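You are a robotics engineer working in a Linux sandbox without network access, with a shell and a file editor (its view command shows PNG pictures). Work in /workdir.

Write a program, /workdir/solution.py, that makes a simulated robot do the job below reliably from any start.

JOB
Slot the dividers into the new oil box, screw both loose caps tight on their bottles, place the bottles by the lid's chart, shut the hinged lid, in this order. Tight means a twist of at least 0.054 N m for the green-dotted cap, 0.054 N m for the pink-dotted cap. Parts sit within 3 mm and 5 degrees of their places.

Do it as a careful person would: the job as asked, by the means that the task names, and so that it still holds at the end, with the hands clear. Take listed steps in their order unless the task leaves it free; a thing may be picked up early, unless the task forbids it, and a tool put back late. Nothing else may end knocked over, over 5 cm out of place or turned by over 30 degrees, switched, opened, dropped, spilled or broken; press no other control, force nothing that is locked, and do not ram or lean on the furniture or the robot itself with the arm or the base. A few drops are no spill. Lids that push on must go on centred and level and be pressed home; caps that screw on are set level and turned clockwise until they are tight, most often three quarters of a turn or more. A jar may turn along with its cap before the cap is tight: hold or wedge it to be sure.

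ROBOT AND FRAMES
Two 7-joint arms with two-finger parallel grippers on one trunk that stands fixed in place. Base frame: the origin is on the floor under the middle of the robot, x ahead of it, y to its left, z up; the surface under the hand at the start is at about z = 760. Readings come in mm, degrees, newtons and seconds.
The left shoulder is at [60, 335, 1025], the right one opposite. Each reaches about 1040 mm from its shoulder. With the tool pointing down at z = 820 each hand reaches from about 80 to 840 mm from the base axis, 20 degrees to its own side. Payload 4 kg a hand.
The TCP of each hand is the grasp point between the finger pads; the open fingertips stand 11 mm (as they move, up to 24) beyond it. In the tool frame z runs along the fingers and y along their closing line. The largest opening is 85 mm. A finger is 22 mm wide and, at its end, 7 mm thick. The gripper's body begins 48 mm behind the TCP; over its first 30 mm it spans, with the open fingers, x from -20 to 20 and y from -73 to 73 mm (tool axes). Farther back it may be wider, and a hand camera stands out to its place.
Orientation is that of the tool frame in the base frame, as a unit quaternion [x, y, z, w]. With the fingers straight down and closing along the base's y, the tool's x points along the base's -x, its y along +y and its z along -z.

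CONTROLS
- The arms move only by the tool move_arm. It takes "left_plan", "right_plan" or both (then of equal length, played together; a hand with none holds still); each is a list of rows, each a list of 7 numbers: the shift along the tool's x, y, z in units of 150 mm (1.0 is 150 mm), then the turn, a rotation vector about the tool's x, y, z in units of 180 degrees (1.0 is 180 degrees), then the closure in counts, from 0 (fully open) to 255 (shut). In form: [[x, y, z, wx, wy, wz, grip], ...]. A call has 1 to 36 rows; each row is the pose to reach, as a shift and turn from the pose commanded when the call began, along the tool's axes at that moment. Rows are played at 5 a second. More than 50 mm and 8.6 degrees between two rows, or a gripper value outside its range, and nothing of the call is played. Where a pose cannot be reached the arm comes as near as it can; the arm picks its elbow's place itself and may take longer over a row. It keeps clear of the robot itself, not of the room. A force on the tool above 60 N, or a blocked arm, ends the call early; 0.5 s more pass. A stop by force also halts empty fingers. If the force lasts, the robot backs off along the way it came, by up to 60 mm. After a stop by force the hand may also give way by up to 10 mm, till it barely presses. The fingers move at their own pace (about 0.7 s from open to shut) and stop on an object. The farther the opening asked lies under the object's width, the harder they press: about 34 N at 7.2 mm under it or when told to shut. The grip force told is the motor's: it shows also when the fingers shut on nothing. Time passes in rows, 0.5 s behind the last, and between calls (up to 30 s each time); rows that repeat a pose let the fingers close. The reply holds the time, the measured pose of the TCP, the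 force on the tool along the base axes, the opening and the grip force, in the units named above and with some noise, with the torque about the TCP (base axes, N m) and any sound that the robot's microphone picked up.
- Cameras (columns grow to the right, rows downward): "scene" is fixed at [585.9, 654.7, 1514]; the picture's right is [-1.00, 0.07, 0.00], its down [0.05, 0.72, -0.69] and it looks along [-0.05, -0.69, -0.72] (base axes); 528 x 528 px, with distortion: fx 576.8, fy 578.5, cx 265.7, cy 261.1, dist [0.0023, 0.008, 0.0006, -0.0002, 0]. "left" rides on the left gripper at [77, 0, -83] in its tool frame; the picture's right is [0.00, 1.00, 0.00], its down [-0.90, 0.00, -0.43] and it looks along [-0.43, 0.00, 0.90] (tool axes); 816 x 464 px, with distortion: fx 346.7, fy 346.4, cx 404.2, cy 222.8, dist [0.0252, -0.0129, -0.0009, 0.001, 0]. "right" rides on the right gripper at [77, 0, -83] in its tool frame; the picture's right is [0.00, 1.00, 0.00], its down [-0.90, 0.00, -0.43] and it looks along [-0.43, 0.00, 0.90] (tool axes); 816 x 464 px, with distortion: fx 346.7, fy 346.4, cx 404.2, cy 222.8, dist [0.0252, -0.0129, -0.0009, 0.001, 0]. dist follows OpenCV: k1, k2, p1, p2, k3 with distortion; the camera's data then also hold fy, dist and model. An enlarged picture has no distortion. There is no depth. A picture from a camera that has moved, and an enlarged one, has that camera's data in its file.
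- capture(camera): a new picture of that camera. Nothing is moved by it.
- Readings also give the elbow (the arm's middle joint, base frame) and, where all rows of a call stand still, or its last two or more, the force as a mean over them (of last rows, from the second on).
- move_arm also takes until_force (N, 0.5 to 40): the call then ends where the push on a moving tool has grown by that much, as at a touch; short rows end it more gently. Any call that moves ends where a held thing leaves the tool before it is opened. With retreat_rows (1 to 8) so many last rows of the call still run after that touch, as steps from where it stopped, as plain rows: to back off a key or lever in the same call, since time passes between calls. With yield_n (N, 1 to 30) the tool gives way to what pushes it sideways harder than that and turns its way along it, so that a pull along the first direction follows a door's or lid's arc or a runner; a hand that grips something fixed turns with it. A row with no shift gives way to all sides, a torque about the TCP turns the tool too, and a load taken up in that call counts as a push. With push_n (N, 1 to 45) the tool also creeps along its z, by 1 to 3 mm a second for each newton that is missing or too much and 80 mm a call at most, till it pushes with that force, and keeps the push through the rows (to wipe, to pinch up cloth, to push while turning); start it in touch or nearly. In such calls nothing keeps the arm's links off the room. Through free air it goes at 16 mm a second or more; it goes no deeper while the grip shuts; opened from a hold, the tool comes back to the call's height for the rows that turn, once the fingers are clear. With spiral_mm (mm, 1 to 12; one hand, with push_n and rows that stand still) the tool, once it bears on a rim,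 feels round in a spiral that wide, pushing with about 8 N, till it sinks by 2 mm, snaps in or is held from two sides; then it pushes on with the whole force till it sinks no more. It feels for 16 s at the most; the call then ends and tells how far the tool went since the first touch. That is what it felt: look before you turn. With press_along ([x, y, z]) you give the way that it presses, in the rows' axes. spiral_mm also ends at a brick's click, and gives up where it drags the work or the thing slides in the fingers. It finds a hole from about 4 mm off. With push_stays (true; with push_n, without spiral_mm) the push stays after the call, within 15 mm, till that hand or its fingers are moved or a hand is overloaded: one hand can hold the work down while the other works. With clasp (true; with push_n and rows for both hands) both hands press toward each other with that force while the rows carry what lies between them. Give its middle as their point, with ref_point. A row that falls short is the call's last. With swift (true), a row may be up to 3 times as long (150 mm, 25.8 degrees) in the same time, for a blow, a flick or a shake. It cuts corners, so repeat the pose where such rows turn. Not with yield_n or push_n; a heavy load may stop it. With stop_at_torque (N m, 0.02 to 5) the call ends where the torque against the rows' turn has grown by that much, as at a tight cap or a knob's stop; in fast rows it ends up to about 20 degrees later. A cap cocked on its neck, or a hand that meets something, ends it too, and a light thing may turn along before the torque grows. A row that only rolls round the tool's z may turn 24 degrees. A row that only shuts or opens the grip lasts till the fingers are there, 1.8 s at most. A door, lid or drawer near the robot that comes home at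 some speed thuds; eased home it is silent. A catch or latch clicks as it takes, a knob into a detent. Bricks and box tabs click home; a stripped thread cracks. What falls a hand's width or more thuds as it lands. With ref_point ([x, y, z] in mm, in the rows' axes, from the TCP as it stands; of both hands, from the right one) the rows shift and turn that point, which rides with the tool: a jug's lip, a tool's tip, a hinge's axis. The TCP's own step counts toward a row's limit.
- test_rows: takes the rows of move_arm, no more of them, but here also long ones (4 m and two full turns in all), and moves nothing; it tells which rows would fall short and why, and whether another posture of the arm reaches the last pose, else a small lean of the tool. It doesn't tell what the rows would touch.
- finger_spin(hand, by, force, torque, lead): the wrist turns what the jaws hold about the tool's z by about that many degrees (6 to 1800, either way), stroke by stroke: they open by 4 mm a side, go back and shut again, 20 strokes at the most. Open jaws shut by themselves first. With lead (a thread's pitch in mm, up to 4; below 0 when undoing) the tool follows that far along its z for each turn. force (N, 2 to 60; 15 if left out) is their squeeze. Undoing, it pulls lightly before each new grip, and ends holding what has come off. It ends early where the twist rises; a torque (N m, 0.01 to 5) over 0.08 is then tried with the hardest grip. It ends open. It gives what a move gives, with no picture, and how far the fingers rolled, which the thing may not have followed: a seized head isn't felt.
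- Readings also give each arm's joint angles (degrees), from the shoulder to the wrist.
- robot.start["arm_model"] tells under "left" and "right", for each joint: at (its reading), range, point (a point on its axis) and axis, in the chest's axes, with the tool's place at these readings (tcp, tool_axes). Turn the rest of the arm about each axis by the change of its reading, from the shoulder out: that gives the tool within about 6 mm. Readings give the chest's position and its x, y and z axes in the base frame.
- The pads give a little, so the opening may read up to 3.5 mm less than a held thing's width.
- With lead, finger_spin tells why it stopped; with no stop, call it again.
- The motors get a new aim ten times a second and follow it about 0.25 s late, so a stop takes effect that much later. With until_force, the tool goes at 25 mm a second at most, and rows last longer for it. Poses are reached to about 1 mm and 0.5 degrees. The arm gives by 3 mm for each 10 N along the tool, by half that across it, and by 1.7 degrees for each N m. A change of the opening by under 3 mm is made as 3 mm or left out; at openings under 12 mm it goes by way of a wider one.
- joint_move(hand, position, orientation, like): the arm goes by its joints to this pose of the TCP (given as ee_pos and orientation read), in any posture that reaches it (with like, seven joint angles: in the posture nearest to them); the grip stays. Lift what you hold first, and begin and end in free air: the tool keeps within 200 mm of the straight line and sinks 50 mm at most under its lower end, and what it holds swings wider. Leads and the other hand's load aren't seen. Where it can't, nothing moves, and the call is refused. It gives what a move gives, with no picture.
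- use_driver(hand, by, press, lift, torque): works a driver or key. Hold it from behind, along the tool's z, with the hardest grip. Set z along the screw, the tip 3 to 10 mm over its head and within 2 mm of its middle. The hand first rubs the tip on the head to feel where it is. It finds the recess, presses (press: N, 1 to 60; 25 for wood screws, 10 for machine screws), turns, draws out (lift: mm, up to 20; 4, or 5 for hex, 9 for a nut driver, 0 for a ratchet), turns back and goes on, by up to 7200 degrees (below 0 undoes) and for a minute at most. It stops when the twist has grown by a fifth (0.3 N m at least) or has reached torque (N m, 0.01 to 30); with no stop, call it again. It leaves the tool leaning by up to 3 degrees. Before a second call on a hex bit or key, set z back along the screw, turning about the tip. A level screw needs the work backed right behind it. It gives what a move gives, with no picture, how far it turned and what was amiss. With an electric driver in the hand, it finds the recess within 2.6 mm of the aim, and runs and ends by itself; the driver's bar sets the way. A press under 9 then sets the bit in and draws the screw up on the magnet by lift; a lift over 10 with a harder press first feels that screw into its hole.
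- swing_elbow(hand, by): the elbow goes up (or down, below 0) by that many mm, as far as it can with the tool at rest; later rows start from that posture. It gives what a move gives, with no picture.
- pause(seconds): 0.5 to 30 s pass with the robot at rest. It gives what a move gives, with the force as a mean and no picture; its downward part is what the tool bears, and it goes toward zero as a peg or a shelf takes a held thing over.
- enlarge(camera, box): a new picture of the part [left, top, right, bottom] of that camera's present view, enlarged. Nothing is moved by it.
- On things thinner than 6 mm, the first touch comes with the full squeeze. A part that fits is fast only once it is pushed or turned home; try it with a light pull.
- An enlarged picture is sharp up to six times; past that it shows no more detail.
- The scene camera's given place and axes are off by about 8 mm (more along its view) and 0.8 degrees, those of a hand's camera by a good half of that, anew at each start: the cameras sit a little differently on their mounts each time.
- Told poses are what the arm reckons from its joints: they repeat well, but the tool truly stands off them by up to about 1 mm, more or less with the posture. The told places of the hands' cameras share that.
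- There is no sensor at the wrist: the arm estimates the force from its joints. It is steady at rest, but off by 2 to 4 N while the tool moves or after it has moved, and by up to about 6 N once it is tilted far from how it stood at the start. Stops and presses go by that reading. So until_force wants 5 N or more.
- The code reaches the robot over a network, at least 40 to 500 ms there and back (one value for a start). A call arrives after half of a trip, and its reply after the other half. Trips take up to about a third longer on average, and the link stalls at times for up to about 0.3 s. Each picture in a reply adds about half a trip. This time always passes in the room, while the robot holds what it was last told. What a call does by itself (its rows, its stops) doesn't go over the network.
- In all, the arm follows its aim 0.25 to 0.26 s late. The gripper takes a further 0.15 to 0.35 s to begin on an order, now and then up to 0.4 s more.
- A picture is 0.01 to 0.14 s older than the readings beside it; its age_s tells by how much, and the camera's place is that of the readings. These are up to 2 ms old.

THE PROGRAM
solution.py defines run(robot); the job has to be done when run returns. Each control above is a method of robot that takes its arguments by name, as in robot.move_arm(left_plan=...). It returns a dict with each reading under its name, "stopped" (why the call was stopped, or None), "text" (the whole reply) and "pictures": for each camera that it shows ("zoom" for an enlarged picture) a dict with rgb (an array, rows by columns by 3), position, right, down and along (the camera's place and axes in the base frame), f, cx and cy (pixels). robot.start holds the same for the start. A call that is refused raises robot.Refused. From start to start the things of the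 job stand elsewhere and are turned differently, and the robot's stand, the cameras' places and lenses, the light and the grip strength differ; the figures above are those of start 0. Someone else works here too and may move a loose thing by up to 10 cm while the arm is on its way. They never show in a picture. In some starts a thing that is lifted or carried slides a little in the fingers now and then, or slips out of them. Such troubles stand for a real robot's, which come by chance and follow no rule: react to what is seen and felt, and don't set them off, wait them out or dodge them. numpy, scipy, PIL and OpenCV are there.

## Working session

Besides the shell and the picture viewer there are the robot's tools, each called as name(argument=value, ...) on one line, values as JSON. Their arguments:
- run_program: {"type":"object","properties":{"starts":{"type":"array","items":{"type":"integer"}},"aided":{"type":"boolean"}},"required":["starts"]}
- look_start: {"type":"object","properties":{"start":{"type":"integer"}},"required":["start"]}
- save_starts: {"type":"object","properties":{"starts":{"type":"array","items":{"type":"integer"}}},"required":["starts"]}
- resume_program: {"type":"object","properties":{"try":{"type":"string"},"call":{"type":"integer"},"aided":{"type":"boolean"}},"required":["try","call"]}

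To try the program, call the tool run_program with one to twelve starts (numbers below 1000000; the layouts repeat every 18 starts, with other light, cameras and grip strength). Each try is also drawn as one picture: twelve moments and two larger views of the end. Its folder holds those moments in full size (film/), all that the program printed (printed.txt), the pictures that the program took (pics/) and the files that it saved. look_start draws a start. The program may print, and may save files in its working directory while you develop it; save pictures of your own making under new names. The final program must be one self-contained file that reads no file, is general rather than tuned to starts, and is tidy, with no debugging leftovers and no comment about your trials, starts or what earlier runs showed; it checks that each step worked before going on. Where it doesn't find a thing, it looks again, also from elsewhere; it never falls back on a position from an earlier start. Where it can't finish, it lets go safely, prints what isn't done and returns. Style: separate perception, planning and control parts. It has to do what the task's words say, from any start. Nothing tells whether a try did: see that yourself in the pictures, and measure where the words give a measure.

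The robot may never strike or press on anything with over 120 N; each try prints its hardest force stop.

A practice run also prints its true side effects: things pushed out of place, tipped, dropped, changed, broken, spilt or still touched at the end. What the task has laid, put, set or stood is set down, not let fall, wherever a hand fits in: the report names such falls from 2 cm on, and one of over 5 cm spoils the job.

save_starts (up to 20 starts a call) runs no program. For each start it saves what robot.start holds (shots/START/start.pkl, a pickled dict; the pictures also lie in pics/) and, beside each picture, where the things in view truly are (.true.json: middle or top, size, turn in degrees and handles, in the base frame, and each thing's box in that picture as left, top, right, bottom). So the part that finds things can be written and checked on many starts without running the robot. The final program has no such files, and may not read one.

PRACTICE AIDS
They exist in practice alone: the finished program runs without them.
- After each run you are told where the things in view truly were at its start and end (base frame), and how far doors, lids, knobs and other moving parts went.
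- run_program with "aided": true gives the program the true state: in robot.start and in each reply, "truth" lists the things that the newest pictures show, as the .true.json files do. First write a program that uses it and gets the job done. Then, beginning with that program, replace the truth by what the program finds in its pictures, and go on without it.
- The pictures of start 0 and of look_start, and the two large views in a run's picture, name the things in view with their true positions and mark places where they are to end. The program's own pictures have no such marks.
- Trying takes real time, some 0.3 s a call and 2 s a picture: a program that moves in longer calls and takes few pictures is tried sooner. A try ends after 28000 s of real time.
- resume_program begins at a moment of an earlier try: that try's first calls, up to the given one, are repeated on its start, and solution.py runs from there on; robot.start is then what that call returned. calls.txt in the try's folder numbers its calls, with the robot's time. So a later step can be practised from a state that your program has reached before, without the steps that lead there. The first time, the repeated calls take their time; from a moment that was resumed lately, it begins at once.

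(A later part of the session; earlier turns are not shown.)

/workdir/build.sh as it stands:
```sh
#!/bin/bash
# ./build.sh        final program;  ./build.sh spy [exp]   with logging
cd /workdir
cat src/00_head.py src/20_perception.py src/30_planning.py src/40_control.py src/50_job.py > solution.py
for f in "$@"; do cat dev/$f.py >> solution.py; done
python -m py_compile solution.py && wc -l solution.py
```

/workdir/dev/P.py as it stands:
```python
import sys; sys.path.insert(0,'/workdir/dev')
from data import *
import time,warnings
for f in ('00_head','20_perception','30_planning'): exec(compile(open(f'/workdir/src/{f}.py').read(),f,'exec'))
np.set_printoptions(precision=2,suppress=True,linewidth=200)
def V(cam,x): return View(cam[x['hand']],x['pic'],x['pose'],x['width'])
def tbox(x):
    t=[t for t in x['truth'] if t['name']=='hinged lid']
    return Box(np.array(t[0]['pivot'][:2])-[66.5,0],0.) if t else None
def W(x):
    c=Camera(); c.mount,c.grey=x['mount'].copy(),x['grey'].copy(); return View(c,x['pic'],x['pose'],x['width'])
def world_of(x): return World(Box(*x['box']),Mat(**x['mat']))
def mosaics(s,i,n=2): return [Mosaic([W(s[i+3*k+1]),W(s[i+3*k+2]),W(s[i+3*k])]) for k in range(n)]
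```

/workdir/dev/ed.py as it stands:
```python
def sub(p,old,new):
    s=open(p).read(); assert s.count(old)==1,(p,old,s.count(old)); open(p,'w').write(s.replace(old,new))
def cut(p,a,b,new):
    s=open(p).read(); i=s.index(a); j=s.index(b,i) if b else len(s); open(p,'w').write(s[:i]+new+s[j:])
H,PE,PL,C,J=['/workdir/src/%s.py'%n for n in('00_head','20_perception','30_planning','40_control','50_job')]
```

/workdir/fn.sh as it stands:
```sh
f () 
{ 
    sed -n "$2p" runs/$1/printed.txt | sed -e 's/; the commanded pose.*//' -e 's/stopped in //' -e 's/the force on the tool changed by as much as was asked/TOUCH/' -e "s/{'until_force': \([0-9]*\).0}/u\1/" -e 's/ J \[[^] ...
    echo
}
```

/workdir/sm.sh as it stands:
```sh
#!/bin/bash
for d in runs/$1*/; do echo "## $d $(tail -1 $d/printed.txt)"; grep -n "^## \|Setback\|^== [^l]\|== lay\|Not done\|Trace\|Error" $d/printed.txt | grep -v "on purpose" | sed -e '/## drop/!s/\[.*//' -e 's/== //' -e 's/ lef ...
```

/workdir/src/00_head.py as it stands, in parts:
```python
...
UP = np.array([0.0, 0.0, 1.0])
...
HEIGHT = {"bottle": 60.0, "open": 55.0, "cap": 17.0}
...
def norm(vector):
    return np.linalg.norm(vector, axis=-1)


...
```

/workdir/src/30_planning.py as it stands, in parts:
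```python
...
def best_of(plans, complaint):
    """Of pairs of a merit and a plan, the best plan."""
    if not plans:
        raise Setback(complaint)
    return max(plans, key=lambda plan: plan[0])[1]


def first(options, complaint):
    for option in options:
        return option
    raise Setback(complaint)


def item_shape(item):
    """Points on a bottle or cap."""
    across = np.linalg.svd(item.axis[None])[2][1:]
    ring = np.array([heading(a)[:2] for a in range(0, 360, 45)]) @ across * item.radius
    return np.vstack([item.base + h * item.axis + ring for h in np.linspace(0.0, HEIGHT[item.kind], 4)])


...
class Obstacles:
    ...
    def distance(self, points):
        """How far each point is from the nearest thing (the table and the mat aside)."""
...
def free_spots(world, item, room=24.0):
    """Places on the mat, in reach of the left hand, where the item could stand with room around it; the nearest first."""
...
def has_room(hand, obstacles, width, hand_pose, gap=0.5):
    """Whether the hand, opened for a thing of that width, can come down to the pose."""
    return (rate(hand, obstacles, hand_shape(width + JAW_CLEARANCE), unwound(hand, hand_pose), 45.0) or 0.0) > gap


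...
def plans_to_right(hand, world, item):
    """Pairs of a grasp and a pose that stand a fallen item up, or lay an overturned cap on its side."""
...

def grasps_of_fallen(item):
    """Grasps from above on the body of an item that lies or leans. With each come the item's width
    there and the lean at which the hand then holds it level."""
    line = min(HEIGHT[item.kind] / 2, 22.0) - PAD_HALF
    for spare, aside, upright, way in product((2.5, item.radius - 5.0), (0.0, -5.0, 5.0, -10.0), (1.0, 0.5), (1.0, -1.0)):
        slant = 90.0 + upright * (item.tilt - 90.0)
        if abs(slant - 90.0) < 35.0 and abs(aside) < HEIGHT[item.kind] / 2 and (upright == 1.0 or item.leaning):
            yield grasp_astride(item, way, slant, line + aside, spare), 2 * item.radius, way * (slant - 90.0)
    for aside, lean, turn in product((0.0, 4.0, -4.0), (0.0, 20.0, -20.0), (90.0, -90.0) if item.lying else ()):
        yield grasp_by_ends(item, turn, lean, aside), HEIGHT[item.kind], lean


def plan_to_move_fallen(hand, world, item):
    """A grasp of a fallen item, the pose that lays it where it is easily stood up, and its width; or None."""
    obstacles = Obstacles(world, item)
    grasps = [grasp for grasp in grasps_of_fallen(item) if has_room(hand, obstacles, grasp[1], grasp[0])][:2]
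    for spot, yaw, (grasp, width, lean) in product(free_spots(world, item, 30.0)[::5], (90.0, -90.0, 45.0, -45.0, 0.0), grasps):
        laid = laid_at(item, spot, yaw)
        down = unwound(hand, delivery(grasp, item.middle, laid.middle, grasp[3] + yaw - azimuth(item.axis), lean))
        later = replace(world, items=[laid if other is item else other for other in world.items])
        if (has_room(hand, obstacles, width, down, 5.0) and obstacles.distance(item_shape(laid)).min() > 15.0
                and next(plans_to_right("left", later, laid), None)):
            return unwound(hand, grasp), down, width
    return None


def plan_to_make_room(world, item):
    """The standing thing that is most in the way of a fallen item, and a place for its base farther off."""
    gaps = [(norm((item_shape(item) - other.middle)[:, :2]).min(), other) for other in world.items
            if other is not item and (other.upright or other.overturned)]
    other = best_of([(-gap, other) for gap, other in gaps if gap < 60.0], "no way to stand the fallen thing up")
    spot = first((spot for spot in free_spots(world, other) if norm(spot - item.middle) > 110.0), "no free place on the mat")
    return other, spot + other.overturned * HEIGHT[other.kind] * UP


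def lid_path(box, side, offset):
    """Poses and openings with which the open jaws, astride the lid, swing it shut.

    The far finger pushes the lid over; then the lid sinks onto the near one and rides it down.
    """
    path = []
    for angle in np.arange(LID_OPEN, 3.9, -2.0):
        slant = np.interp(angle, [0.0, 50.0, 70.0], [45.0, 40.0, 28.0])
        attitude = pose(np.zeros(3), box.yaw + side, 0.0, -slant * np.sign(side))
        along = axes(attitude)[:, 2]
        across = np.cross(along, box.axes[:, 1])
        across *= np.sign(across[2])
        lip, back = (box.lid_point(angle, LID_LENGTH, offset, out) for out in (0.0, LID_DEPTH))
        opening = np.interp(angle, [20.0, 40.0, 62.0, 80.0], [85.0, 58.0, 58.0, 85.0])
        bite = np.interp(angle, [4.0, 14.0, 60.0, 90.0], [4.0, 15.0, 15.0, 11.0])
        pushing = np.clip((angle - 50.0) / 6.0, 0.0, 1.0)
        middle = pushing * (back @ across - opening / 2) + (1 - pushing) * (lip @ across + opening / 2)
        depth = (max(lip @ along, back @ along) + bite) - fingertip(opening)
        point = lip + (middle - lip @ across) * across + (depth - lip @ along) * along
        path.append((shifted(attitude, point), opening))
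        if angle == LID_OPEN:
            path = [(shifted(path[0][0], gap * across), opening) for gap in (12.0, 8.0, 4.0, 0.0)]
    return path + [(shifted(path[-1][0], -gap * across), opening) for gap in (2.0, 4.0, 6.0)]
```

```bash
cd /workdir/dev && cat > /tmp/e3.py <<'EOF'
from ed import *
sub(PL,'''        later = replace(world, items=[laid if other is item else other for other in world.items])
        if (has_room(hand, obstacles, width, down, 5.0) and obstacles.distance(item_shape(laid)).min() > 15.0
                and next(plans_to_right("left", later, laid), None)):
''','''        if (has_room(hand, obstacles, width, down, 5.0) and obstacles.distance(item_shape(laid)).min() > 15.0
                and can_be_righted(world, item, laid)):
''')
sub(PL,'''def grasps_of_fallen(item):''','''def can_be_righted(world, item, moved):
    """Whether the left hand could turn the item, once it has been moved like that."""
    later = replace(world, items=[moved if other is item else other for other in world.items])
    return any(plans_to_right("left", later, moved))


def grasps_of_fallen(item):''')
cut(PL,"def plan_to_make_room","def lid_path",'''def plan_to_make_room(world, item):
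    """A thing to set aside, and a place for its base: an overturned cap itself, or else the
    standing thing that is most in the way of the fallen item."""
    if item.overturned:
        spots = free_spots(world, item, 40.0)[::4] + HEIGHT[item.kind] * UP
        return item, first((spot for spot in spots if can_be_righted(world, item, replace(item, base=spot))), "no room to turn the cap over")
    gaps = [(norm((item_shape(item) - other.middle)[:, :2]).min(), other) for other in world.items if other.upright or other.overturned]
    other = best_of([(-gap, other) for gap, other in gaps if gap < 60.0], "no way to stand the fallen thing up")
    spot = first((spot for spot in free_spots(world, other) if norm(spot - item.middle) > 110.0), "no free place on the mat")
    return other, spot + other.overturned * HEIGHT[other.kind] * UP


''')
EOF
PYTHONPATH=. python /tmp/e3.py; cd ..; ./build.sh spy exp; cd dev;  timeout 500 python t_plan.py inv 1 36
```

```text
2461 solution.py
7 ['FAIL no free gras'] [-31. 165. 778.] -180 9s
inv {'up': 29, 'room up': 6, 'FAIL no free gras': 1} t mean 2.1 max 10.6
```

run_program(starts=[383,404,413,381], aided=true)

```text
start 383: the program ran to its end; ended at 3404 s after 2020 calls; force stops 0; side effects: none; picture: runs/029_start383/film.png
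truly, at the start (base frame, mm): long divider middle [710.0, -165.0, 785.0], turned -90.0 degrees; short divider middle [610.0, -165.0, 785.0], turned -90.0 degrees; long divider middle [660.0, -165.0, 785.0], turned -90.0 degrees; short divider middle [560.0, -165.0, 785.0], turned -90.0 degrees; patchouli oil bottle middle [650.0, 213.0, 799.0], turned -115.0 degrees; lime oil bottle middle [587.0, 140.0, 797.0], turned -163.0 degrees; clove oil bottle middle [710.0, 155.0, 799.0], turned -91.0 degrees; jasmine oil bottle middle [730.0, 343.0, 772.0], turned -1.0 degrees; chamomile oil bottle middle [651.0, 298.0, 799.0], turned -112.0 degrees; rose oil bottle middle [590.0, 209.0, 797.0], turned -80.0 degrees; pepper oil bottle middle [637.0, 171.0, 799.0], turned -1.0 degrees; mandarin oil bottle middle [567.0, 303.0, 799.0], turned 28.0 degrees; juniper oil bottle middle [704.0, 223.0, 799.0], turned -116.0 degrees; green-dotted cap middle [504.0, 127.0, 778.0], turned -27.0 degrees; pink-dotted cap middle [475.0, 236.0, 770.0], turned 88.0 degrees; hinged lid middle [753.0, 30.0, 868.0], turned to 108.0 degrees (shut 0.0, open 108.0)
truly, at the end (base frame, mm): long divider middle [640.0, 48.0, 790.0], turned 180.0 degrees; short divider middle [661.0, 29.0, 790.0], turned -90.0 degrees; long divider middle [640.0, 11.0, 790.0], turned 0.0 degrees; short divider middle [620.0, 29.0, 790.0], turned -90.0 degrees; patchouli oil bottle middle [579.0, 182.0, 781.0], turned -45.0 degrees; lime oil bottle middle [679.0, 31.0, 802.0], turned 169.0 degrees; clove oil bottle middle [656.0, 111.0, 781.0], turned -69.0 degrees; jasmine oil bottle middle [730.0, 343.0, 772.0], turned -1.0 degrees; chamomile oil bottle middle [538.0, 28.0, 799.0], turned -140.0 degrees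; rose oil bottle middle [642.0, -7.0, 802.0], turned 119.0 degrees; pepper oil bottle middle [564.0, 123.0, 782.0], turned 98.0 degrees; mandarin oil bottle middle [602.0, 30.0, 804.0], turned 13.0 degrees; juniper oil bottle middle [652.0, 185.0, 782.0], turned -53.0 degrees; green-dotted cap middle [679.0, 31.0, 825.0], turned -70.0 degrees; pink-dotted cap middle [642.0, -7.0, 825.0], turned 57.0 degrees; hinged lid middle [753.0, 30.0, 868.0], turned to 108.0 degrees (shut 0.0, open 108.0)
truly, parts that move: hinged lid turns from 0 (shut) to 108 (open) degrees: 108 at the start, 108 to 108 on the way, 108 at the end
                                                                                                                                                                                                                                                                                                                                                                                                                                                                                                                                                                                                                                                                                                                                                                                                                                                                                                                                                                                                                                                                                                                                                                                                                                                                                                                                                                                                                                                                                                                                                                                                                                                                                                                                                                                                                                      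                                                                                                                                                                                                                                                                                                                                                                                                                                                                                                                                                                                                                                                                                                                                        
END t 3404.1 cpu 295

start 404: the program ran to its end; ended at 585 s after 464 calls; force stops 0; side effects: none; picture: runs/029_start404/film.png
truly, at the start (base frame, mm): long divider middle [660.0, -165.0, 785.0], turned -90.0 degrees; short divider middle [560.0, -165.0, 785.0], turned -90.0 degrees; long divider middle [610.0, -165.0, 785.0], turned -90.0 degrees; short divider middle [510.0, -165.0, 785.0], turned -90.0 degrees; patchouli oil bottle middle [600.0, 213.0, 799.0], turned -115.0 degrees; lime oil bottle middle [507.0, 133.0, 797.0], turned -120.0 degrees; clove oil bottle middle [660.0, 155.0, 799.0], turned -91.0 degrees; jasmine oil bottle middle [660.0, 271.0, 799.0], turned -104.0 degrees; chamomile oil bottle middle [600.0, 267.0, 799.0], turned -67.0 degrees; rose oil bottle middle [526.0, 198.0, 797.0], turned 158.0 degrees; pepper oil bottle middle [616.0, 160.0, 799.0], turned -99.0 degrees; mandarin oil bottle middle [540.0, 271.0, 799.0], turned -106.0 degrees; juniper oil bottle middle [685.0, 221.0, 799.0], turned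 -139.0 degrees; green-dotted cap middle [491.0, 73.0, 778.0], turned -90.0 degrees; pink-dotted cap middle [432.0, 198.0, 770.0], turned -96.0 degrees; hinged lid middle [703.0, 30.0, 868.0], turned to 108.0 degrees (shut 0.0, open 108.0)
truly, at the end (base frame, mm): long divider middle [589.0, 48.0, 790.0], turned 0.0 degrees; short divider middle [609.0, 29.0, 790.0], turned -90.0 degrees; long divider middle [589.0, 11.0, 790.0], turned 0.0 degrees; short divider middle [569.0, 29.0, 790.0], turned -90.0 degrees; patchouli oil bottle middle [600.0, 213.0, 799.0], turned -115.0 degrees; lime oil bottle middle [507.0, 133.0, 797.0], turned -120.0 degrees; clove oil bottle middle [660.0, 155.0, 799.0], turned -91.0 degrees; jasmine oil bottle middle [660.0, 271.0, 799.0], turned -104.0 degrees; chamomile oil bottle middle [600.0, 267.0, 799.0], turned -67.0 degrees; rose oil bottle middle [526.0, 198.0, 797.0], turned 158.0 degrees; pepper oil bottle middle [616.0, 160.0, 799.0], turned -99.0 degrees; mandarin oil bottle middle [540.0, 271.0, 799.0], turned -106.0 degrees; juniper oil bottle middle [685.0, 221.0, 799.0], turned -139.0 degrees; green-dotted cap middle [491.0, 73.0, 778.0], turned -90.0 degrees; pink-dotted cap middle [432.0, 198.0, 770.0], turned -96.0 degrees; hinged lid middle [702.0, 30.0, 868.0], turned to 108.0 degrees (shut 0.0, open 108.0)
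truly, parts that move: hinged lid turns from 0 (shut) to 108 (open) degrees: 108 at the start, 108 to 108 on the way, 108 at the end
                                                                                                                                                                                                                                                                                                                                                                                                                                                                                                                                                                                                                                                                                                                                                                                                                                                                                                                                                                                                                                                                                                                                                                                                                                                                                                                                                                                                                                                                                                                                                                                                                                                                                                                                                                                                                                                                                                                                                                                                                                                                                                                                                                                                                                                                                                                                                          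                                                                                                                                                                                                                      
END t 584.9 cpu 22

start 413: the program ran to its end; ended at 2873 s after 1432 calls; force stops 0; side effects: none; picture: runs/029_start413/film.png
truly, at the start (base frame, mm): long divider middle [710.0, -215.0, 785.0], turned -90.0 degrees; short divider middle [610.0, -215.0, 785.0], turned -90.0 degrees; long divider middle [660.0, -215.0, 785.0], turned -90.0 degrees; short divider middle [560.0, -215.0, 785.0], turned -90.0 degrees; patchouli oil bottle middle [637.0, 145.0, 799.0], turned 110.0 degrees; lime oil bottle middle [590.0, 105.0, 797.0], turned -78.0 degrees; clove oil bottle middle [725.0, 107.0, 799.0], turned -100.0 degrees; jasmine oil bottle middle [735.0, 228.0, 799.0], turned 16.0 degrees; chamomile oil bottle middle [693.0, 225.0, 799.0], turned -84.0 degrees; rose oil bottle middle [590.0, 159.0, 797.0], turned -80.0 degrees; pepper oil bottle middle [650.0, 101.0, 799.0], turned -93.0 degrees; mandarin oil bottle middle [562.0, 298.0, 773.0], turned 2.0 degrees; juniper oil bottle middle [735.0, 156.0, 799.0], turned 83.0 degrees; green-dotted cap middle [477.0, 63.0, 770.0], turned -87.0 degrees; pink-dotted cap middle [544.0, 148.0, 778.0], turned -138.0 degrees; hinged lid middle [753.0, -20.0, 868.0], turned to 108.0 degrees (shut 0.0, open 108.0)
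truly, at the end (base frame, mm): long divider middle [640.0, -2.0, 790.0], turned 0.0 degrees; short divider middle [660.0, -21.0, 790.0], turned -90.0 degrees; long divider middle [640.0, -39.0, 790.0], turned 0.0 degrees; short divider middle [620.0, -21.0, 790.0], turned -90.0 degrees; patchouli oil bottle middle [637.0, 145.0, 799.0], turned 110.0 degrees; lime oil bottle middle [681.0, -20.0, 802.0], turned -159.0 degrees; jasmine oil bottle middle [735.0, 228.0, 799.0], turned 16.0 degrees; chamomile oil bottle middle [692.0, 225.0, 799.0], turned -85.0 degrees; rose oil bottle middle [592.0, 157.0, 797.0], turned -175.0 degrees; pepper oil bottle middle [600.0, 17.0, 804.0], turned -64.0 degrees; mandarin oil bottle middle [562.0, 298.0, 773.0], turned 2.0 degrees; juniper oil bottle middle [724.0, 195.0, 782.0], turned 21.0 degrees; green-dotted cap middle [681.0, -20.0, 825.0], turned -170.0 degrees; pink-dotted cap middle [592.0, 157.0, 820.0], turned 112.0 degrees; hinged lid middle [753.0, -20.0, 868.0], turned to 108.0 degrees (shut 0.0, open 108.0); shaker lid middle [814.0, 401.0, 830.0], turned -80.0 degrees
truly, parts that move: hinged lid turns from 0 (shut) to 108 (open) degrees: 108 at the start, 108 to 108 on the way, 108 at the end
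                                                                                                                                                                                                                                                                                                                                                                                                                                                                                                                                                                                                                                                                                                                                                                                                                                                                                                                                                                                                                                                                                                                                                                                                                                                                                                                                                                                                                                                                                                                                                                                                                                                                                                                                                                                                                                                                                                                                                                                                                                                                                                                                                                                                                                                                                                                                                                                                                                                                                                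                                                                              
END t 2872.8 cpu 419

start 381: the program ran to its end; ended at 1758 s after 1208 calls; force stops 0; side effects: none; picture: runs/029_start381/film.png
truly, at the start (base frame, mm): long divider middle [610.0, -215.0, 785.0], turned -90.0 degrees; short divider middle [510.0, -215.0, 785.0], turned -90.0 degrees; long divider middle [560.0, -215.0, 785.0], turned -90.0 degrees; short divider middle [460.0, -215.0, 785.0], turned -90.0 degrees; patchouli oil bottle middle [550.0, 163.0, 799.0], turned -115.0 degrees; lime oil bottle middle [486.0, 74.0, 797.0], turned 103.0 degrees; clove oil bottle middle [593.0, 120.0, 799.0], turned 85.0 degrees; jasmine oil bottle middle [617.0, 253.0, 799.0], turned -33.0 degrees; chamomile oil bottle middle [550.0, 217.0, 799.0], turned -67.0 degrees; rose oil bottle middle [490.0, 159.0, 797.0], turned -80.0 degrees; pepper oil bottle middle [550.0, 101.0, 799.0], turned -93.0 degrees; mandarin oil bottle middle [470.0, 240.0, 799.0], turned -171.0 degrees; juniper oil bottle middle [634.0, 169.0, 799.0], turned -18.0 degrees; green-dotted cap middle [441.0, 3.0, 778.0], turned -69.0 degrees; pink-dotted cap middle [433.0, 159.0, 778.0], turned -90.0 degrees; hinged lid middle [653.0, -20.0, 868.0], turned to 108.0 degrees (shut 0.0, open 108.0)
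truly, at the end (base frame, mm): long divider middle [540.0, -2.0, 790.0], turned 0.0 degrees; short divider middle [560.0, -21.0, 790.0], turned -90.0 degrees; long divider middle [540.0, -39.0, 790.0], turned 0.0 degrees; short divider middle [520.0, -20.0, 790.0], turned -90.0 degrees; patchouli oil bottle middle [579.0, 17.0, 804.0], turned -40.0 degrees; lime oil bottle middle [580.0, -20.0, 802.0], turned 77.0 degrees; clove oil bottle middle [579.0, -56.0, 804.0], turned 40.0 degrees; jasmine oil bottle middle [540.0, 17.0, 804.0], turned -63.0 degrees; chamomile oil bottle middle [541.0, -20.0, 804.0], turned -97.0 degrees; rose oil bottle middle [541.0, -57.0, 802.0], turned 169.0 degrees; pepper oil bottle middle [501.0, 17.0, 804.0], turned -123.0 degrees; mandarin oil bottle middle [500.0, -20.0, 804.0], turned 159.0 degrees; juniper oil bottle middle [500.0, -57.0, 804.0], turned -48.0 degrees; green-dotted cap middle [580.0, -20.0, 825.0], turned -151.0 degrees; pink-dotted cap middle [541.0, -57.0, 825.0], turned -118.0 degrees; hinged lid middle [540.0, -20.0, 840.0], turned to -0.0 degrees (shut 0.0, open 108.0)
truly, parts that move: hinged lid turns from 0 (shut) to 108 (open) degrees: 108 at the start, -0 to 108 on the way, -0 at the end
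                                                                                                                                                                                                                                                                                                                                                                                                                                                                                                                                                                                                                                                                                                                                                                                                                                                                                                                                                                                                                                                                                                                                                                                                                                                                                                                                                                                                                                                                                                                                                                                                                                                                                                                                                                                                                                                                                                                                                                                                                                                                                                                                                                                                                                                                                                                                                                                                                                                                                                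                                                                               
END t 1757.9 cpu 67
```

```bash
cd /workdir; ./sm.sh 029 30 | cut -c1-260
```

```text
## runs/029_start381/ END t 1757.9 cpu 67
 D122 D122 D113 D113 screw_on cap#3
   !251 ## drop 99 [('pink-dott', [-125, 179, 10], 90)] -> up cap#None relocate cap#None
   !295 ## drop 88 [('pink-dott', [-161, 93, 0], 180)] -> up cap#None relocate cap#None
   !332 ## drop 43 [('pink-dott', [-154, 97, 0], 180)] -> up cap#None relocate cap#None up cap#None relocate cap#None up cap#None relocate cap#None
   !480 Setback  the thing is not where it was -> up cap#None relocate cap#None up cap#None relocate cap#None up cap#None relocate cap#None up cap#None relocate cap#None up cap#None relocate cap#None screw_on cap#3
   !733 ## drop 43 [('pink-dott', [-108, 155, 10], 90)] -> up cap#None relocate cap#None up cap#None relocate cap#None
   !813 ## drop 39 [('pink-dott', [-115, 150, 9], 2)] -> screw_on cap#3
   !851 ## drop 44 [('pink-dott', [-126, 133, 10], 92)] -> up cap#None relocate cap#None
   !881 Setback  the thing is not where it was -> up cap#None relocate cap#None screw_on cap#3
   !958 ## drop 41 [('pink-dott', [-115, 219, 9], 0)] -> screw_on cap#3 run_down b3 tighten b3 screw_on cap#7 run_down b7 tighten b7 P#7 P#2 P#6 P#3 P#8 P#0 P#4 P#1 P#5 swing_lid
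## runs/029_start383/ END t 3404.1 cpu 295
 D122 D122 D113 D113 up cap#None relocate cap#None up cap#None relocate cap#None up cap#None relocate cap#None
   !339 ## drop 61 [('pink-dott', [-99, 160, 9], 180)] -> up cap#None relocate cap#None up cap#None relocate cap#None up cap#None relocate cap#None screw_on cap#3 run_down b3 tighten b3 screw_on cap#7 run_down b7 tighten b7 P#7 P#6
   !795 ## drop 30 [('clove oil', [69, 124, 30], 0)] -> P#6
   !835 ## drop 98 [('clove oil', [8, 100, 13], 90)] -> P#2
   !875 ## drop 124 [('pepper oi', [-76, 93, 13], 90)] -> P#3 P#8
   !955 ## drop 27 [('patchouli', [9, 183, 30], 0)] -> P#8 P#0
   !1034 ## drop 62 [('clove oil', [16, 82, 12], 90), ('juniper o', [12, 156, 13], 90)] -> P#4 P#1 up b6 set_aside b8 relocate b8
   !1147 ## drop 93 [('patchouli', [9, 40, 45], 75)] -> up b8 set_aside b4 relocate b4 P#4 up b8 set_aside b4 relocate b4 up b8 set_aside b7 relocate b7
   !1413 Setback  not all bottles and caps are in sight -> P#4 P#7 up b8 set_aside b7 relocate b7 up b8 set_aside b4 relocate b4 up b8 relocate b8 P#4 P#7 up b6 set_aside b4 relocate b4 P#4 up b6 set_aside b4 relocate b4 P#4 up b6 set_aside b4 relocate b4 P#4 
   !2750 Not done  placing the bottles ->
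   !2751 Not done  shutting the lid ->
## runs/029_start404/ END t 584.9 cpu 22
 D122 square_up div122 D122 square_up div122
   !183 Setback  the thing slipped out of the fingers -> D122 D113 D113 up cap#None
   !351 Setback  no way to stand the fallen thing up -> up cap#None
   !376 Setback  no way to stand the fallen thing up -> up cap#None
   !401 Setback  no way to stand the fallen thing up -> up cap#None
   !426 Setback  no way to stand the fallen thing up -> up cap#None
   !451 Setback  no way to stand the fallen thing up -> up cap#None
   !476 Setback  no way to stand the fallen thing up -> up cap#None
   !501 Setback  no way to stand the fallen thing up -> up cap#None
   !526 Setback  no way to stand the fallen thing up -> up cap#None
   !551 Setback  no way to stand the fallen thing up -> up cap#None
   !576 Setback  no way to stand the fallen thing up -> up cap#None
   !601 Setback  no way to stand the fallen thing up -> up cap#None
   !626 Setback  no way to stand the fallen thing up ->
   !634 Not done  screwing the caps tight ->
   !635 Not done  placing the bottles ->
   !636 Not done  shutting the lid ->
## runs/029_start413/ END t 2872.8 cpu 419
 D122 D122 D113 D113 square_up div113 screw_on cap#3
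   !289 ## drop 81 [('pink-dott', [-85, 185, 10], 92)] -> up cap#None relocate cap#None up cap#None relocate cap#None
   !376 ## drop 33 [('pink-dott', [-102, 166, 10], 92)] -> up cap#None relocate cap#None up cap#None relocate cap#None up cap#None relocate cap#None up cap#None relocate cap#None up cap#None relocate cap#None up cap#None relocate cap#None
   !612 Setback  the thing is not where it was -> up cap#None relocate cap#None up cap#None relocate cap#None up cap#None relocate cap#None
   !729 Setback  the thing is not where it was -> up cap#None relocate cap#None up cap#None relocate cap#None up cap#None relocate cap#None screw_on cap#3 run_down b3 tighten b3 screw_on cap#7
   !1006 ## drop 74 [('green-dot', [-111, 214, 9], 0)] -> screw_on cap#7
   !1042 ## drop 81 [('green-dot', [-99, 199, 9], 0)] -> screw_on cap#7 run_down b7 tighten b7 P#2 P#7 P#6
   !1297 ## drop 93 [('clove oil', [508, -30, 4], 90), ('juniper o', [84, 215, 13], 90)] ->
   !1353 Setback  not all bottles and caps are in sight ->
   !1406 Setback  not all bottles and caps are in sight ->
   !1459 Setback  not all bottles and caps are in sight ->
   !1512 Setback  not all bottles and caps are in sight ->
   !1565 Setback  not all bottles and caps are in sight ->
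   !1619 Setback  not all bottles and caps are in sight ->
   !1672 Setback  not all bottles and caps are in sight ->
   !1725 Setback  not all bottles and caps are in sight ->
   !1778 Setback  not all bottles and caps are in sight ->
   !1831 Setback  not all bottles and caps are in sight ->
   !1884 Setback  not all bottles and caps are in sight ->
   !1890 Not done  placing the bottles ->
   !1891 Not done  shutting the lid ->
```

```bash
cd /workdir; . ./fn.sh; grep -n "^== \|^=> tell_ends\|^=> look_closely\|^## \|Setback\|TRUE pink" runs/029_start381/printed.txt | sed -n '6,200p' | awk -F: '$1>240 && $1<720' | sed -e 's/\.0//g' | cut -c1-150 | head -90
```

```text
247:      TRUE pink-dotted cap [433, 160, 787] -90 0
249:      TRUE pink-dotted cap [413, 160, 779] 128 91
251:## drop 99 [('pink-dott', [-125, 179, 10], 90)]
252:Setback: slipped (on purpose)
253:== let_go left
257:== let_go right
272:== stand_up cap#None[405.5, 155.9, 779.5] ax38
275:=> tell_ends [True cap#None[419.6, 166.2, 779.5] ax-141]
277:== relocate left cap#None[419.6, 166.2, 779.5] ax-141 [398.45, 1493, 796.25, -141, -45, 0] [414.72, -61.66, 796.25, 59, 45, 0]
281:=> look_closely cap#None[416.7, 164.9, 779.5] ax-132
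286:      TRUE pink-dotted cap [413, 160, 780] 126 93
289:      TRUE pink-dotted cap [413, 160, 790] 126 93
293:      TRUE pink-dotted cap [377, 74, 769] 19 180
295:## drop 88 [('pink-dott', [-161, 93, 0], 180)]
296:Setback: slipped (on purpose)
297:== let_go left
301:== let_go right
316:== stand_up cap#None[375.8, 74.7, 777] INV
318:== relocate left cap#None[375.8, 74.7, 777] INV [364.1, 60.73, 784.55, 50, 58, 0] [423.35, 92.72, 797.68, 90, -32, 0]
321:=> look_closely cap#None[377, 74.2, 777] INV
328:      TRUE pink-dotted cap [378, 74, 778] 18 179
330:      TRUE pink-dotted cap [384, 78, 769] 40 180
332:## drop 43 [('pink-dott', [-154, 97, 0], 180)]
333:Setback: slipped (on purpose)
334:== let_go left
338:== let_go right
362:== stand_up cap#None[382.9, 78.7, 777] INV
364:== relocate left cap#None[382.9, 78.7, 777] INV [367.15, 69.57, 784.55, 30, 58, 0] [423.35, 92.72, 797.68, 90, -32, 0]
367:=> look_closely cap#None[383.9, 78.2, 777] INV
374:      TRUE pink-dotted cap [384, 79, 779] 40 179
377:      TRUE pink-dotted cap [424, 77, 793] 179 90
380:      TRUE pink-dotted cap [423, 77, 779] 175 91
382:      TRUE pink-dotted cap [426, 77, 779] 172 92
400:== stand_up cap#None[424.6, 69.6, 779.5] ax92
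403:=> tell_ends [True cap#None[424.2, 88.6, 779.5] ax-87]
404:== relocate left cap#None[424.2, 88.6, 779.5] ax-87 [424.64, 809, 798.5, -87, 0, 0] [423.35, 76.68, 798.5, -0, 0, 0] 21
408:=> look_closely cap#None[425.1, 85.6, 779.5] ax-92
415:      TRUE pink-dotted cap [425, 78, 789] 173 92
420:      TRUE pink-dotted cap [424, 77, 793] -96 92
423:      TRUE pink-dotted cap [424, 76, 779] -96 92
457:== stand_up cap#None[414.6, 77, 779.5] ax0
461:=> tell_ends [True cap#None[412.1, 77.2, 779.5] ax0]
474:== relocate left cap#None[412.1, 77.2, 779.5] ax0 [433.75, 77.21, 797.87, -0, -22, 0] [404.98, -88.62, 790.69, 0, 68, 0]
477:      TRUE pink-dotted cap [426, 80, 779] -94 92
478:      TRUE pink-dotted cap [455, 123, 779] -70 92
480:Setback: the thing is not where it was
481:== let_go left
485:== let_go right
500:== stand_up cap#None[446.8, 119.9, 779.5] ax27
504:=> tell_ends [True cap#None[444.9, 118.7, 779.5] ax28]
517:== relocate left cap#None[444.9, 118.7, 779.5] ax28 [455.47, 1174, 797.31, 118.5, 20, 0] [429.83, 118, 797.31, -180, 20, 0] 17
521:=> look_closely cap#None[447.1, 119.6, 779.5] ax27
528:      TRUE pink-dotted cap [456, 124, 789] -68 91
533:      TRUE pink-dotted cap [446, 112, 803] 121 91
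536:      TRUE pink-dotted cap [424, 118, 793] -4 91
539:      TRUE pink-dotted cap [425, 118, 779] -4 91
559:== stand_up cap#None[423.6, 127.2, 779.5] ax-90
562:=> tell_ends [True cap#None[423.7, 108, 779.5] ax86]
563:== relocate left cap#None[423.7, 108, 779.5] ax86 [424.33, 116.46, 795.5, 85.5, 0, 0] [423.35, 118, 795.5, 90, 0, 0] 21
567:=> look_closely cap#None[424.5, 110.7, 779.5] ax93
574:      TRUE pink-dotted cap [425, 118, 790] -3 92
577:      TRUE pink-dotted cap [424, 117, 794] -5 92
580:      TRUE pink-dotted cap [424, 117, 779] -4 92
598:== stand_up cap#None[424, 125.9, 779.5] ax-90
601:=> tell_ends [True cap#None[423.6, 106.9, 779.5] ax87]
602:== relocate left cap#None[423.6, 106.9, 779.5] ax87 [424, 115.43, 795.5, 87, 0, 0] [423.35, 118, 795.5, 90, 0, 0] 21
606:=> look_closely cap#None[424.5, 109.7, 779.5] ax92
613:      TRUE pink-dotted cap [425, 117, 789] -3 91
616:      TRUE pink-dotted cap [424, 117, 793] -5 91
619:      TRUE pink-dotted cap [424, 117, 779] -4 91
637:== stand_up cap#None[423, 126.5, 779.5] ax-90
640:=> tell_ends [True cap#None[422.4, 107.6, 779.5] ax86]
641:== relocate left cap#None[422.4, 107.6, 779.5] ax86 [4234, 1164, 795.5, 85.5, 0, 0] [423.35, 118, 795.5, 45, 0, 0] 21
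645:=> look_closely cap#None[423.5, 109.8, 779.5] ax92
652:      TRUE pink-dotted cap [424, 117, 789] -4 91
655:      TRUE pink-dotted cap [424, 117, 793] -50 91
658:      TRUE pink-dotted cap [424, 117, 779] -50 91
676:== stand_up cap#None[416.2, 111.7, 779.5] ax44
679:=> tell_ends [True cap#None[417.3, 111.9, 779.5] ax42]
681:== relocate left cap#None[417.3, 111.9, 779.5] ax42 [433.37, 126.41, 797.87, 42, -22, 0] [409.69, 105.71, 790.69, 42, 68, 0]
684:=> look_closely cap#None[417.3, 111.9, 779.5] ax42
691:      TRUE pink-dotted cap [423, 117, 790] -51 91
694:      TRUE pink-dotted cap [424, 117, 791] 28 3
697:      TRUE pink-dotted cap [424, 117, 778] 28 3
699:      TRUE pink-dotted cap [424, 117, 778] 30 0
718:== screw_on left cap#3[423, 117.8, 769] open#3[488.9, 159.4, 769]
```

```bash
cd /workdir; . ./fn.sh; sed -n '457,480p' runs/029_start381/printed.txt | cut -c1-230 | sed -n '1,8p;17,24p'; sed -n '500,507p' runs/029_start381/printed.txt | cut -c1-260;  sed -n '679,699p' runs/029_start381/printed.txt | cut -c1-200; python - <<'EOF'
import pickle
s=pickle.load(open('/workdir/shots/0/start.pkl','rb'))
print(s['arm_model']['left'])
EOF
```

```text
== stand_up cap#None[414.6, 77.0, 779.5] ax0
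  l 341 move 19  [387.4, 33.5, 1137.6] -132 -9 4 F [-2.0, -1.5, -0.8] w 85.2 0 J [34, 17, -22, 72, 16, 90, 78] t 497.4 
  l 342 move 14  [380.3, 77.5, 868.0] 180 -20 0 F [0.5, -1.8, -2.2] w 85.2 0 J [37, 22, -16, 124, 46, 30, 89] t 500.8 
  shot 83 tell_ends
=> tell_ends [True cap#None[412.1, 77.2, 779.5] ax0]
  test left left hand would fall short: row 10, 11, 12, 13, 14 (row 10: joint 7 at its end (1 is at the shoulder); short by 1.0 mm and 72.0 degrees; another posture of the arm reaches the last pose)
  test left left hand would fall short: row 10, 11, 12, 13, 14 (row 10: joint 7 at its end (1 is at the shoulder); short by 2.0 mm and 67.0 degrees; another posture of the arm reaches the last pose)
  test left left hand would fall short: row 10, 11, 12, 13, 14 (row 10: joint 7 at its end (1 is at the shoulder); short by 2.0 mm and 72.0 degrees; another posture of the arm reaches the last pose)
  test left every row is in reach
== relocate left cap#None[412.1, 77.2, 779.5] ax0 [433.75, 77.21, 797.87, -0.0, -22.0, 0.0] [404.98, -88.62, 790.69, 0.0, 68.0, 0.0]
  l 357 move 22  [432.5, 77.1, 868.3] -8 -22 0 F [-1.4, -3.5, 0.0] w 33.6 0 J [36, 44, 12, 79, -15, 79, -12] t 508.9 
  l 358 move 2  [434.2, 76.6, 842.3] 0 -22 -0 F [-2.1, -4.3, 0.8] w 33.6 0 J [35, 46, 15, 82, -20, 75, -14] t 510.0 
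      TRUE pink-dotted cap [426.0, 80.0, 779.0] -94.0 92
      TRUE pink-dotted cap [455.0, 123.0, 779.0] -70.0 92
  shot 84 look_closely
Setback: the thing is not where it was
== stand_up cap#None[446.8, 119.9, 779.5] ax27
  l 378 move 20  [421.2, 111.0, 1152.9] -146 -19 -0 F [-2.2, -2.1, -2.8] w 85.2 0 J [33, 12, -16, 78, 22, 89, 98] t 535.0 
  l 379 move 8  [416.9, 104.6, 866.9] -153 -20 -0 F [-0.4, -1.3, -0.2] w 85.2 0 J [39, 27, -10, 115, 39, 40, 75] t 537.2 
  shot 91 tell_ends
=> tell_ends [True cap#None[444.9, 118.7, 779.5] ax28]
  test left left hand would fall short: row 7, 8, 9, 10, 11, 12, 13 (row 7: joint 6, 7 at its end (1 is at the shoulder); short by 2.0 mm and 70.0 degrees; another posture of the arm reaches the last pose)
  test left left hand would fall short: row 7, 8, 9, 10 (row 7: joint 6, 7 at its end (1 is at the shoulder); short by 2.0 mm and 70.0 degrees; another posture of the arm reaches the last pose)
  test left left hand would fall short: row 7, 8, 9, 10, 11, 12, 13, 14 (row 7: joint 6, 7 at its end (1 is at the shoulder); short by 2.0 mm and 70.0 degrees; another posture of the arm reaches the last pose)
=> tell_ends [True cap#None[417.3, 111.9, 779.5] ax42]
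  test left every row is in reach
== relocate left cap#None[417.3, 111.9, 779.5] ax42 [433.37, 126.41, 797.87, 42.0, -22.0, 0.0] [409.69, 105.71, 790.69, 42.0, 68.0, 0.0]
  l 519 move 2  [432.8, 126.5, 842.8] 42 -22 0 F [-0.6, -2.9, -0.8] w 33.2 0 J [3, 40, -18, 98, -9, 55, -55] t 734.6 
  shot 124 look_closely
=> look_closely cap#None[417.3, 111.9, 779.5] ax42
  l 522 move 1  [433.1, 126.5, 819.8] 42 -22 0 F [-1.6, -3.5, 0.6] w 33.2 0 J [4, 42, -18, 99, -9, 52, -54] t 736.6 
  l 523 move 5 {'until_force': 6.0} [433.4, 126.6, 797.4] 42 -22 0 F [-0.9, -3.2, -1.3] w 33.2 0 J [4, 44, -18, 99, -9, 49, -54] t 738.2 
  l 524 move 1  [433.4, 126.6, 797.6] 42 -22 0 F [-1.1, -3.1, -1.2] w 20.0 29 J [4, 44, -18, 99, -9, 49, -54] t 739.5 
      HELD l pink-dotted cap [-5.5, 0.9, 22.3] tilt 91
  l 525 move 1  [433.2, 126.6, 808.1] 42 -22 -0 F [-2.7, -2.4, -0.7] w 20.0 29 J [4, 43, -18, 99, -9, 51, -54] t 740.3 
      HELD l pink-dotted cap [-6.2, 0.3, 22.0] tilt 91
      TRUE pink-dotted cap [423.0, 117.0, 790.0] -51.0 91
  l 526 move 13  [410.1, 105.5, 805.2] 42 68 0 F [-3.7, -0.9, 0.7] w 20.0 29 J [97, 68, 38, 107, 34, 50, -143] t 743.5 
      HELD l pink-dotted cap [-6.5, 0.9, 22.0] tilt 3
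      TRUE pink-dotted cap [424.0, 117.0, 791.0] 28.0 3
  l 527 move 4 {'until_force': 6.0} [410.1, 105.7, 792.6] 42 68 0 F [-3.4, -1.0, 2.9] w 20.0 28 J [97, 70, 38, 106, 33, 49, -143] t 745.1 ["stopped in row 4 (left hand): the force on the tool changed 
      HELD l pink-dotted cap [-6.9, 1.0, 22.0] tilt 3
      TRUE pink-dotted cap [424.0, 117.0, 778.0] 28.0 3
  l 528 move 1  [410.1, 105.8, 792.6] 42 68 0 F [-3.3, -1.1, 2.0] w 32.0 0 J [97, 70, 38, 106, 33, 49, -143] t 746.3 
      TRUE pink-dotted cap [424.0, 117.0, 778.0] 30.0 0
{'at': [4.33, 9.74, -19.64, 75.43, 3.31, 95.43, 156.59], 'range': [[-175.0, 175.0], [-126.0, 126.0], [-175.0, 175.0], [2.0, 145.0], [-175.0, 175.0], [-117.0, 117.0], [-175.0, 175.0]], 'point': [[60.0, 330.0, -128.4], [60.4, 335.4, 0.0], [96.4, 339.0, 207.3], [129.3, 330.5, 415.1], [317.2, 242.3, 435.0], [413.9, 200.2, 444.9], [413.7, 200.2, 277.5]], 'axis': [[0.0, 0.0, -1.0], [0.0754, 0.9972, 0.0], [0.1687, -0.0128, 0.9856], [0.4014, 0.9141, -0.0569], [0.9137, -0.3954, 0.0938], [0.3971, 0.9178, 0.0006], [-0.0005, 0.0008, -1.0]], 'slides': [False, False, False, False, False, False, False], 'tcp': [413.7, 200.3, 135.4], 'tool_axes': [[-1.0, -0.0002, 0.0005], [-0.0002, 1.0, 0.0008], [-0.0005, 0.0008, -1.0]]}
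```

```bash
cd /workdir; g(){ grep -n "^== relo\|^== stand\|^=> tell_ends\|^## \|Setback\|  test" runs/$1/printed.txt | awk -F: -v a=$2 -v b=$3 '$1>a && $1<b' | sed -e 's/\.0\b//g' -e 's/left hand would fall short: row [0-9, ]*//' -e 's/(1 is at.*//' -e 's/cap#None//' | cut -c1-140 | awk '{k=$0; sub(/^[0-9]*:/,"",k); if(k!=p) print; p=k}'; }; g 029_start413 285 830; g 029_start383 150 500; sed -n 326,351p runs/029_start404/printed.txt | cut -c1-200 | tail -12
```

```text
289:## drop 81 [('pink-dott', [-85, 185, 10], 92)]
290:Setback: slipped (on purpose)
310:== stand_up [468.8, 64, 770.5] ax2
314:=> tell_ends [True [486.8, 64.2, 770.5] ax-177]
315:  test left every row is in reach
316:== relocate left [486.8, 64.2, 770.5] ax-177 [459.55, 62.77, 787.25, 3, 45, 0] [535.25, 213.73, 796.25, 43, -45, 0]
353:== stand_up [552.6, 174.9, 779.5] ax-78
357:=> tell_ends [True [555.5, 156.6, 779.5] ax96]
358:== relocate left [555.5, 156.6, 779.5] ax96 [554.65, 165.05, 795, -174, 0, 0] [536.52, 147.01, 795, -180, 0, 0] 17
376:## drop 33 [('pink-dott', [-102, 166, 10], 92)]
377:Setback: slipped (on purpose)
399:== stand_up [538, 138.9, 779.5] ax88
405:=> tell_ends [True [537.1, 136.4, 779.5] ax86]
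406:== relocate left [537.1, 136.4, 779.5] ax86 [537.74, 144.92, 795, -4.5, 0, 0] [536.52, 147.01, 795, -0, 0, 0] 17
440:== stand_up [536.6, 155.2, 779.5] ax-90
443:=> tell_ends [True [535.7, 135.7, 779.5] ax87]
444:== relocate left [535.7, 135.7, 779.5] ax87 [536.12, 144.2, 795, -3, 0, 0] [536.52, 147.01, 795, -0, 0, 0] 17
480:== stand_up [536.3, 139.2, 779.5] ax90
487:=> tell_ends [True [535.6, 136.9, 779.5] ax87]
488:== relocate left [535.6, 136.9, 779.5] ax87 [536.04, 145.41, 795, -3, 0, 0] [536.52, 147.01, 795, -0, 0, 0] 17
522:== stand_up [536.6, 138.4, 779.5] ax88
528:=> tell_ends [True [535.6, 136.2, 779.5] ax87]
529:== relocate left [535.6, 136.2, 779.5] ax87 [536.07, 144.7, 795, -3, 0, 0] [536.52, 147.01, 795, -0, 0, 0] 17
563:== stand_up [536.6, 155.9, 779.5] ax-90
566:=> tell_ends [True [535.9, 136.7, 779.5] ax87]
567:== relocate left [535.9, 136.7, 779.5] ax87 [536.32, 145.16, 795, -3, 0, 0] [536.52, 147.01, 795, -0, 0, 0] 17
603:== stand_up [537, 139.4, 779.5] ax88
606:=> tell_ends [True [537.4, 142.9, 779.5] ax94]
607:  test left every row is in reach
608:== relocate left [537.4, 142.9, 779.5] ax94 [535.46, 167.36, 797.68, 94.5, -32, 0] [525.97, 132.21, 793.55, 54.5, 58, 0]
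612:Setback: the thing is not where it was
632:== stand_up [536.9, 139.4, 779.5] ax90
638:=> tell_ends [True [536.3, 137.2, 779.5] ax86]
639:== relocate left [536.3, 137.2, 779.5] ax86 [536.94, 145.7, 795, -4.5, 0, 0] [536.52, 147.01, 795, -0, 0, 0] 17
674:== stand_up [537.5, 138.8, 779.5] ax87
680:=> tell_ends [True [536.2, 136.1, 779.5] ax86]
681:== relocate left [536.2, 136.1, 779.5] ax86 [536.9, 144.58, 795, -4.5, 0, 0] [536.52, 147.01, 795, -0, 0, 0] 17
717:== stand_up [537.7, 138.9, 779.5] ax90
723:=> tell_ends [True [536.8, 136.7, 779.5] ax86]
724:== relocate left [536.8, 136.7, 779.5] ax86 [537.47, 145.18, 795, -4.5, 0, 0] [536.52, 147.01, 795, -0, 0, 0] 17
729:Setback: the thing is not where it was
749:== stand_up [520.5, 54.7, 779.5] ax-42
753:=> tell_ends [True [535, 41.5, 779.5] ax140]
754:== relocate left [535, 41.5, 779.5] ax140 [532.33, 43.78, 795.5, -40.5, -0, 0] [519.46, 46.7, 795.5, -135, 0, 0] 21
788:== stand_up [518.1, 45.7, 779.5] ax44
791:=> tell_ends [True [518.2, 46, 779.5] ax39]
792:== relocate left [518.2, 46, 779.5] ax39 [524.77, 51.31, 795.5, 39, 0, 0] [523, 50.23, 795.5, -45, 0, 0] 21
828:== stand_up [516.2, 57.4, 779.5] ax-44
240:== stand_up [467.5, 235.2, 770.5] ax-2
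244:=> tell_ends [True [484.8, 235, 770.5] ax179]
245:== relocate left [484.8, 235, 770.5] ax179 [481.25, 235.09, 786.5, -1.5, -0, 0] [523.67, 241.7, 795.5, 90, 0, 0] 21
280:== stand_up [527.7, 226.7, 779.5] ax92
283:=> tell_ends [True [526.6, 246.4, 779.5] ax-87]
284:== relocate left [526.6, 246.4, 779.5] ax-87 [527.02, 237.96, 795.5, -87, 0, 0] [523.67, 236.7, 795.5, -45, 0, 0] 21
319:== stand_up [517.7, 242, 779.5] ax-44
323:=> tell_ends [True [517.3, 241.8, 779.5] ax-42]
324:  test left every row is in reach
325:== relocate left [517.3, 241.8, 779.5] ax-42 [533.37, 227.29, 797.87, -42, -22, 0] [513.93, -55.38, 790.69, 58, 68, 0]
339:## drop 61 [('pink-dott', [-99, 160, 9], 180)]
340:Setback: slipped (on purpose)
360:== stand_up [540.8, 189.1, 786] INV
361:  test left every row is in reach
362:== relocate left [540.8, 189.1, 786] INV [528.1, 173.97, 796.25, 50, 45, 0] [537.2, 213.98, 799.25, 90, -45, 0]
397:== stand_up [537.6, 204.7, 779.5] ax-90
400:=> tell_ends [True [537.6, 204.2, 779.5] ax-93]
401:== relocate left [537.6, 204.2, 779.5] ax-93 [543.62, 195.32, 797.31, -3, -20, 0] [532.61, 199.81, 797.31, 135, -20, 0] 17
437:== stand_up [531.3, 189.5, 779.5] ax45
441:=> tell_ends [True [530.8, 190.7, 779.5] ax40]
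442:  test left every row is in reach
443:== relocate left [530.8, 190.7, 779.5] ax40 [547.33, 204.79, 797.87, 40.5, -22, 0] [533.51, 174.97, 790.69, 20.5, 68, 0]
=> fit_box box[589.3, 28.9]@0.13 0.0s
=> locate_box box[589.3, 28.9]@0.13 0.0s
  shot 45 survey_items
  shot 46 survey_items
=> find_items 11 0.2s
=> name_items [bottle#0[684.6, 218.8, 769.0] bottle#1[540.4, 268.8, 769.0] bottle#2[616.0, 158.3, 769.0] bottle#4[600.1, 264.7, 769.0] bottle#5[659.8, 268.7, 769.0] bottle#6[659.8, 153.2, 769.0] bottl
== stand_up cap#None[425.3, 197.0, 770.5] ax-8
  l 227 move 11  [480.1, 202.4, 1146.8] -7 -17 -1 F [-1.1, 1.6, -1.4] w 85.1 0 J [11, 32, -8, 48, 0, 117, -12] t 312.2 
  l 228 move 7  [475.7, 191.3, 858.7] -7 -20 0 F [-1.1, -0.8, -0.7] w 85.1 0 J [12, 43, -7, 82, 1, 74, -12] t 314.2 
  shot 47 tell_ends
=> tell_ends [True cap#None[441.7, 195.6, 770.5] ax172]
Setback: no way to stand the fallen thing up
```

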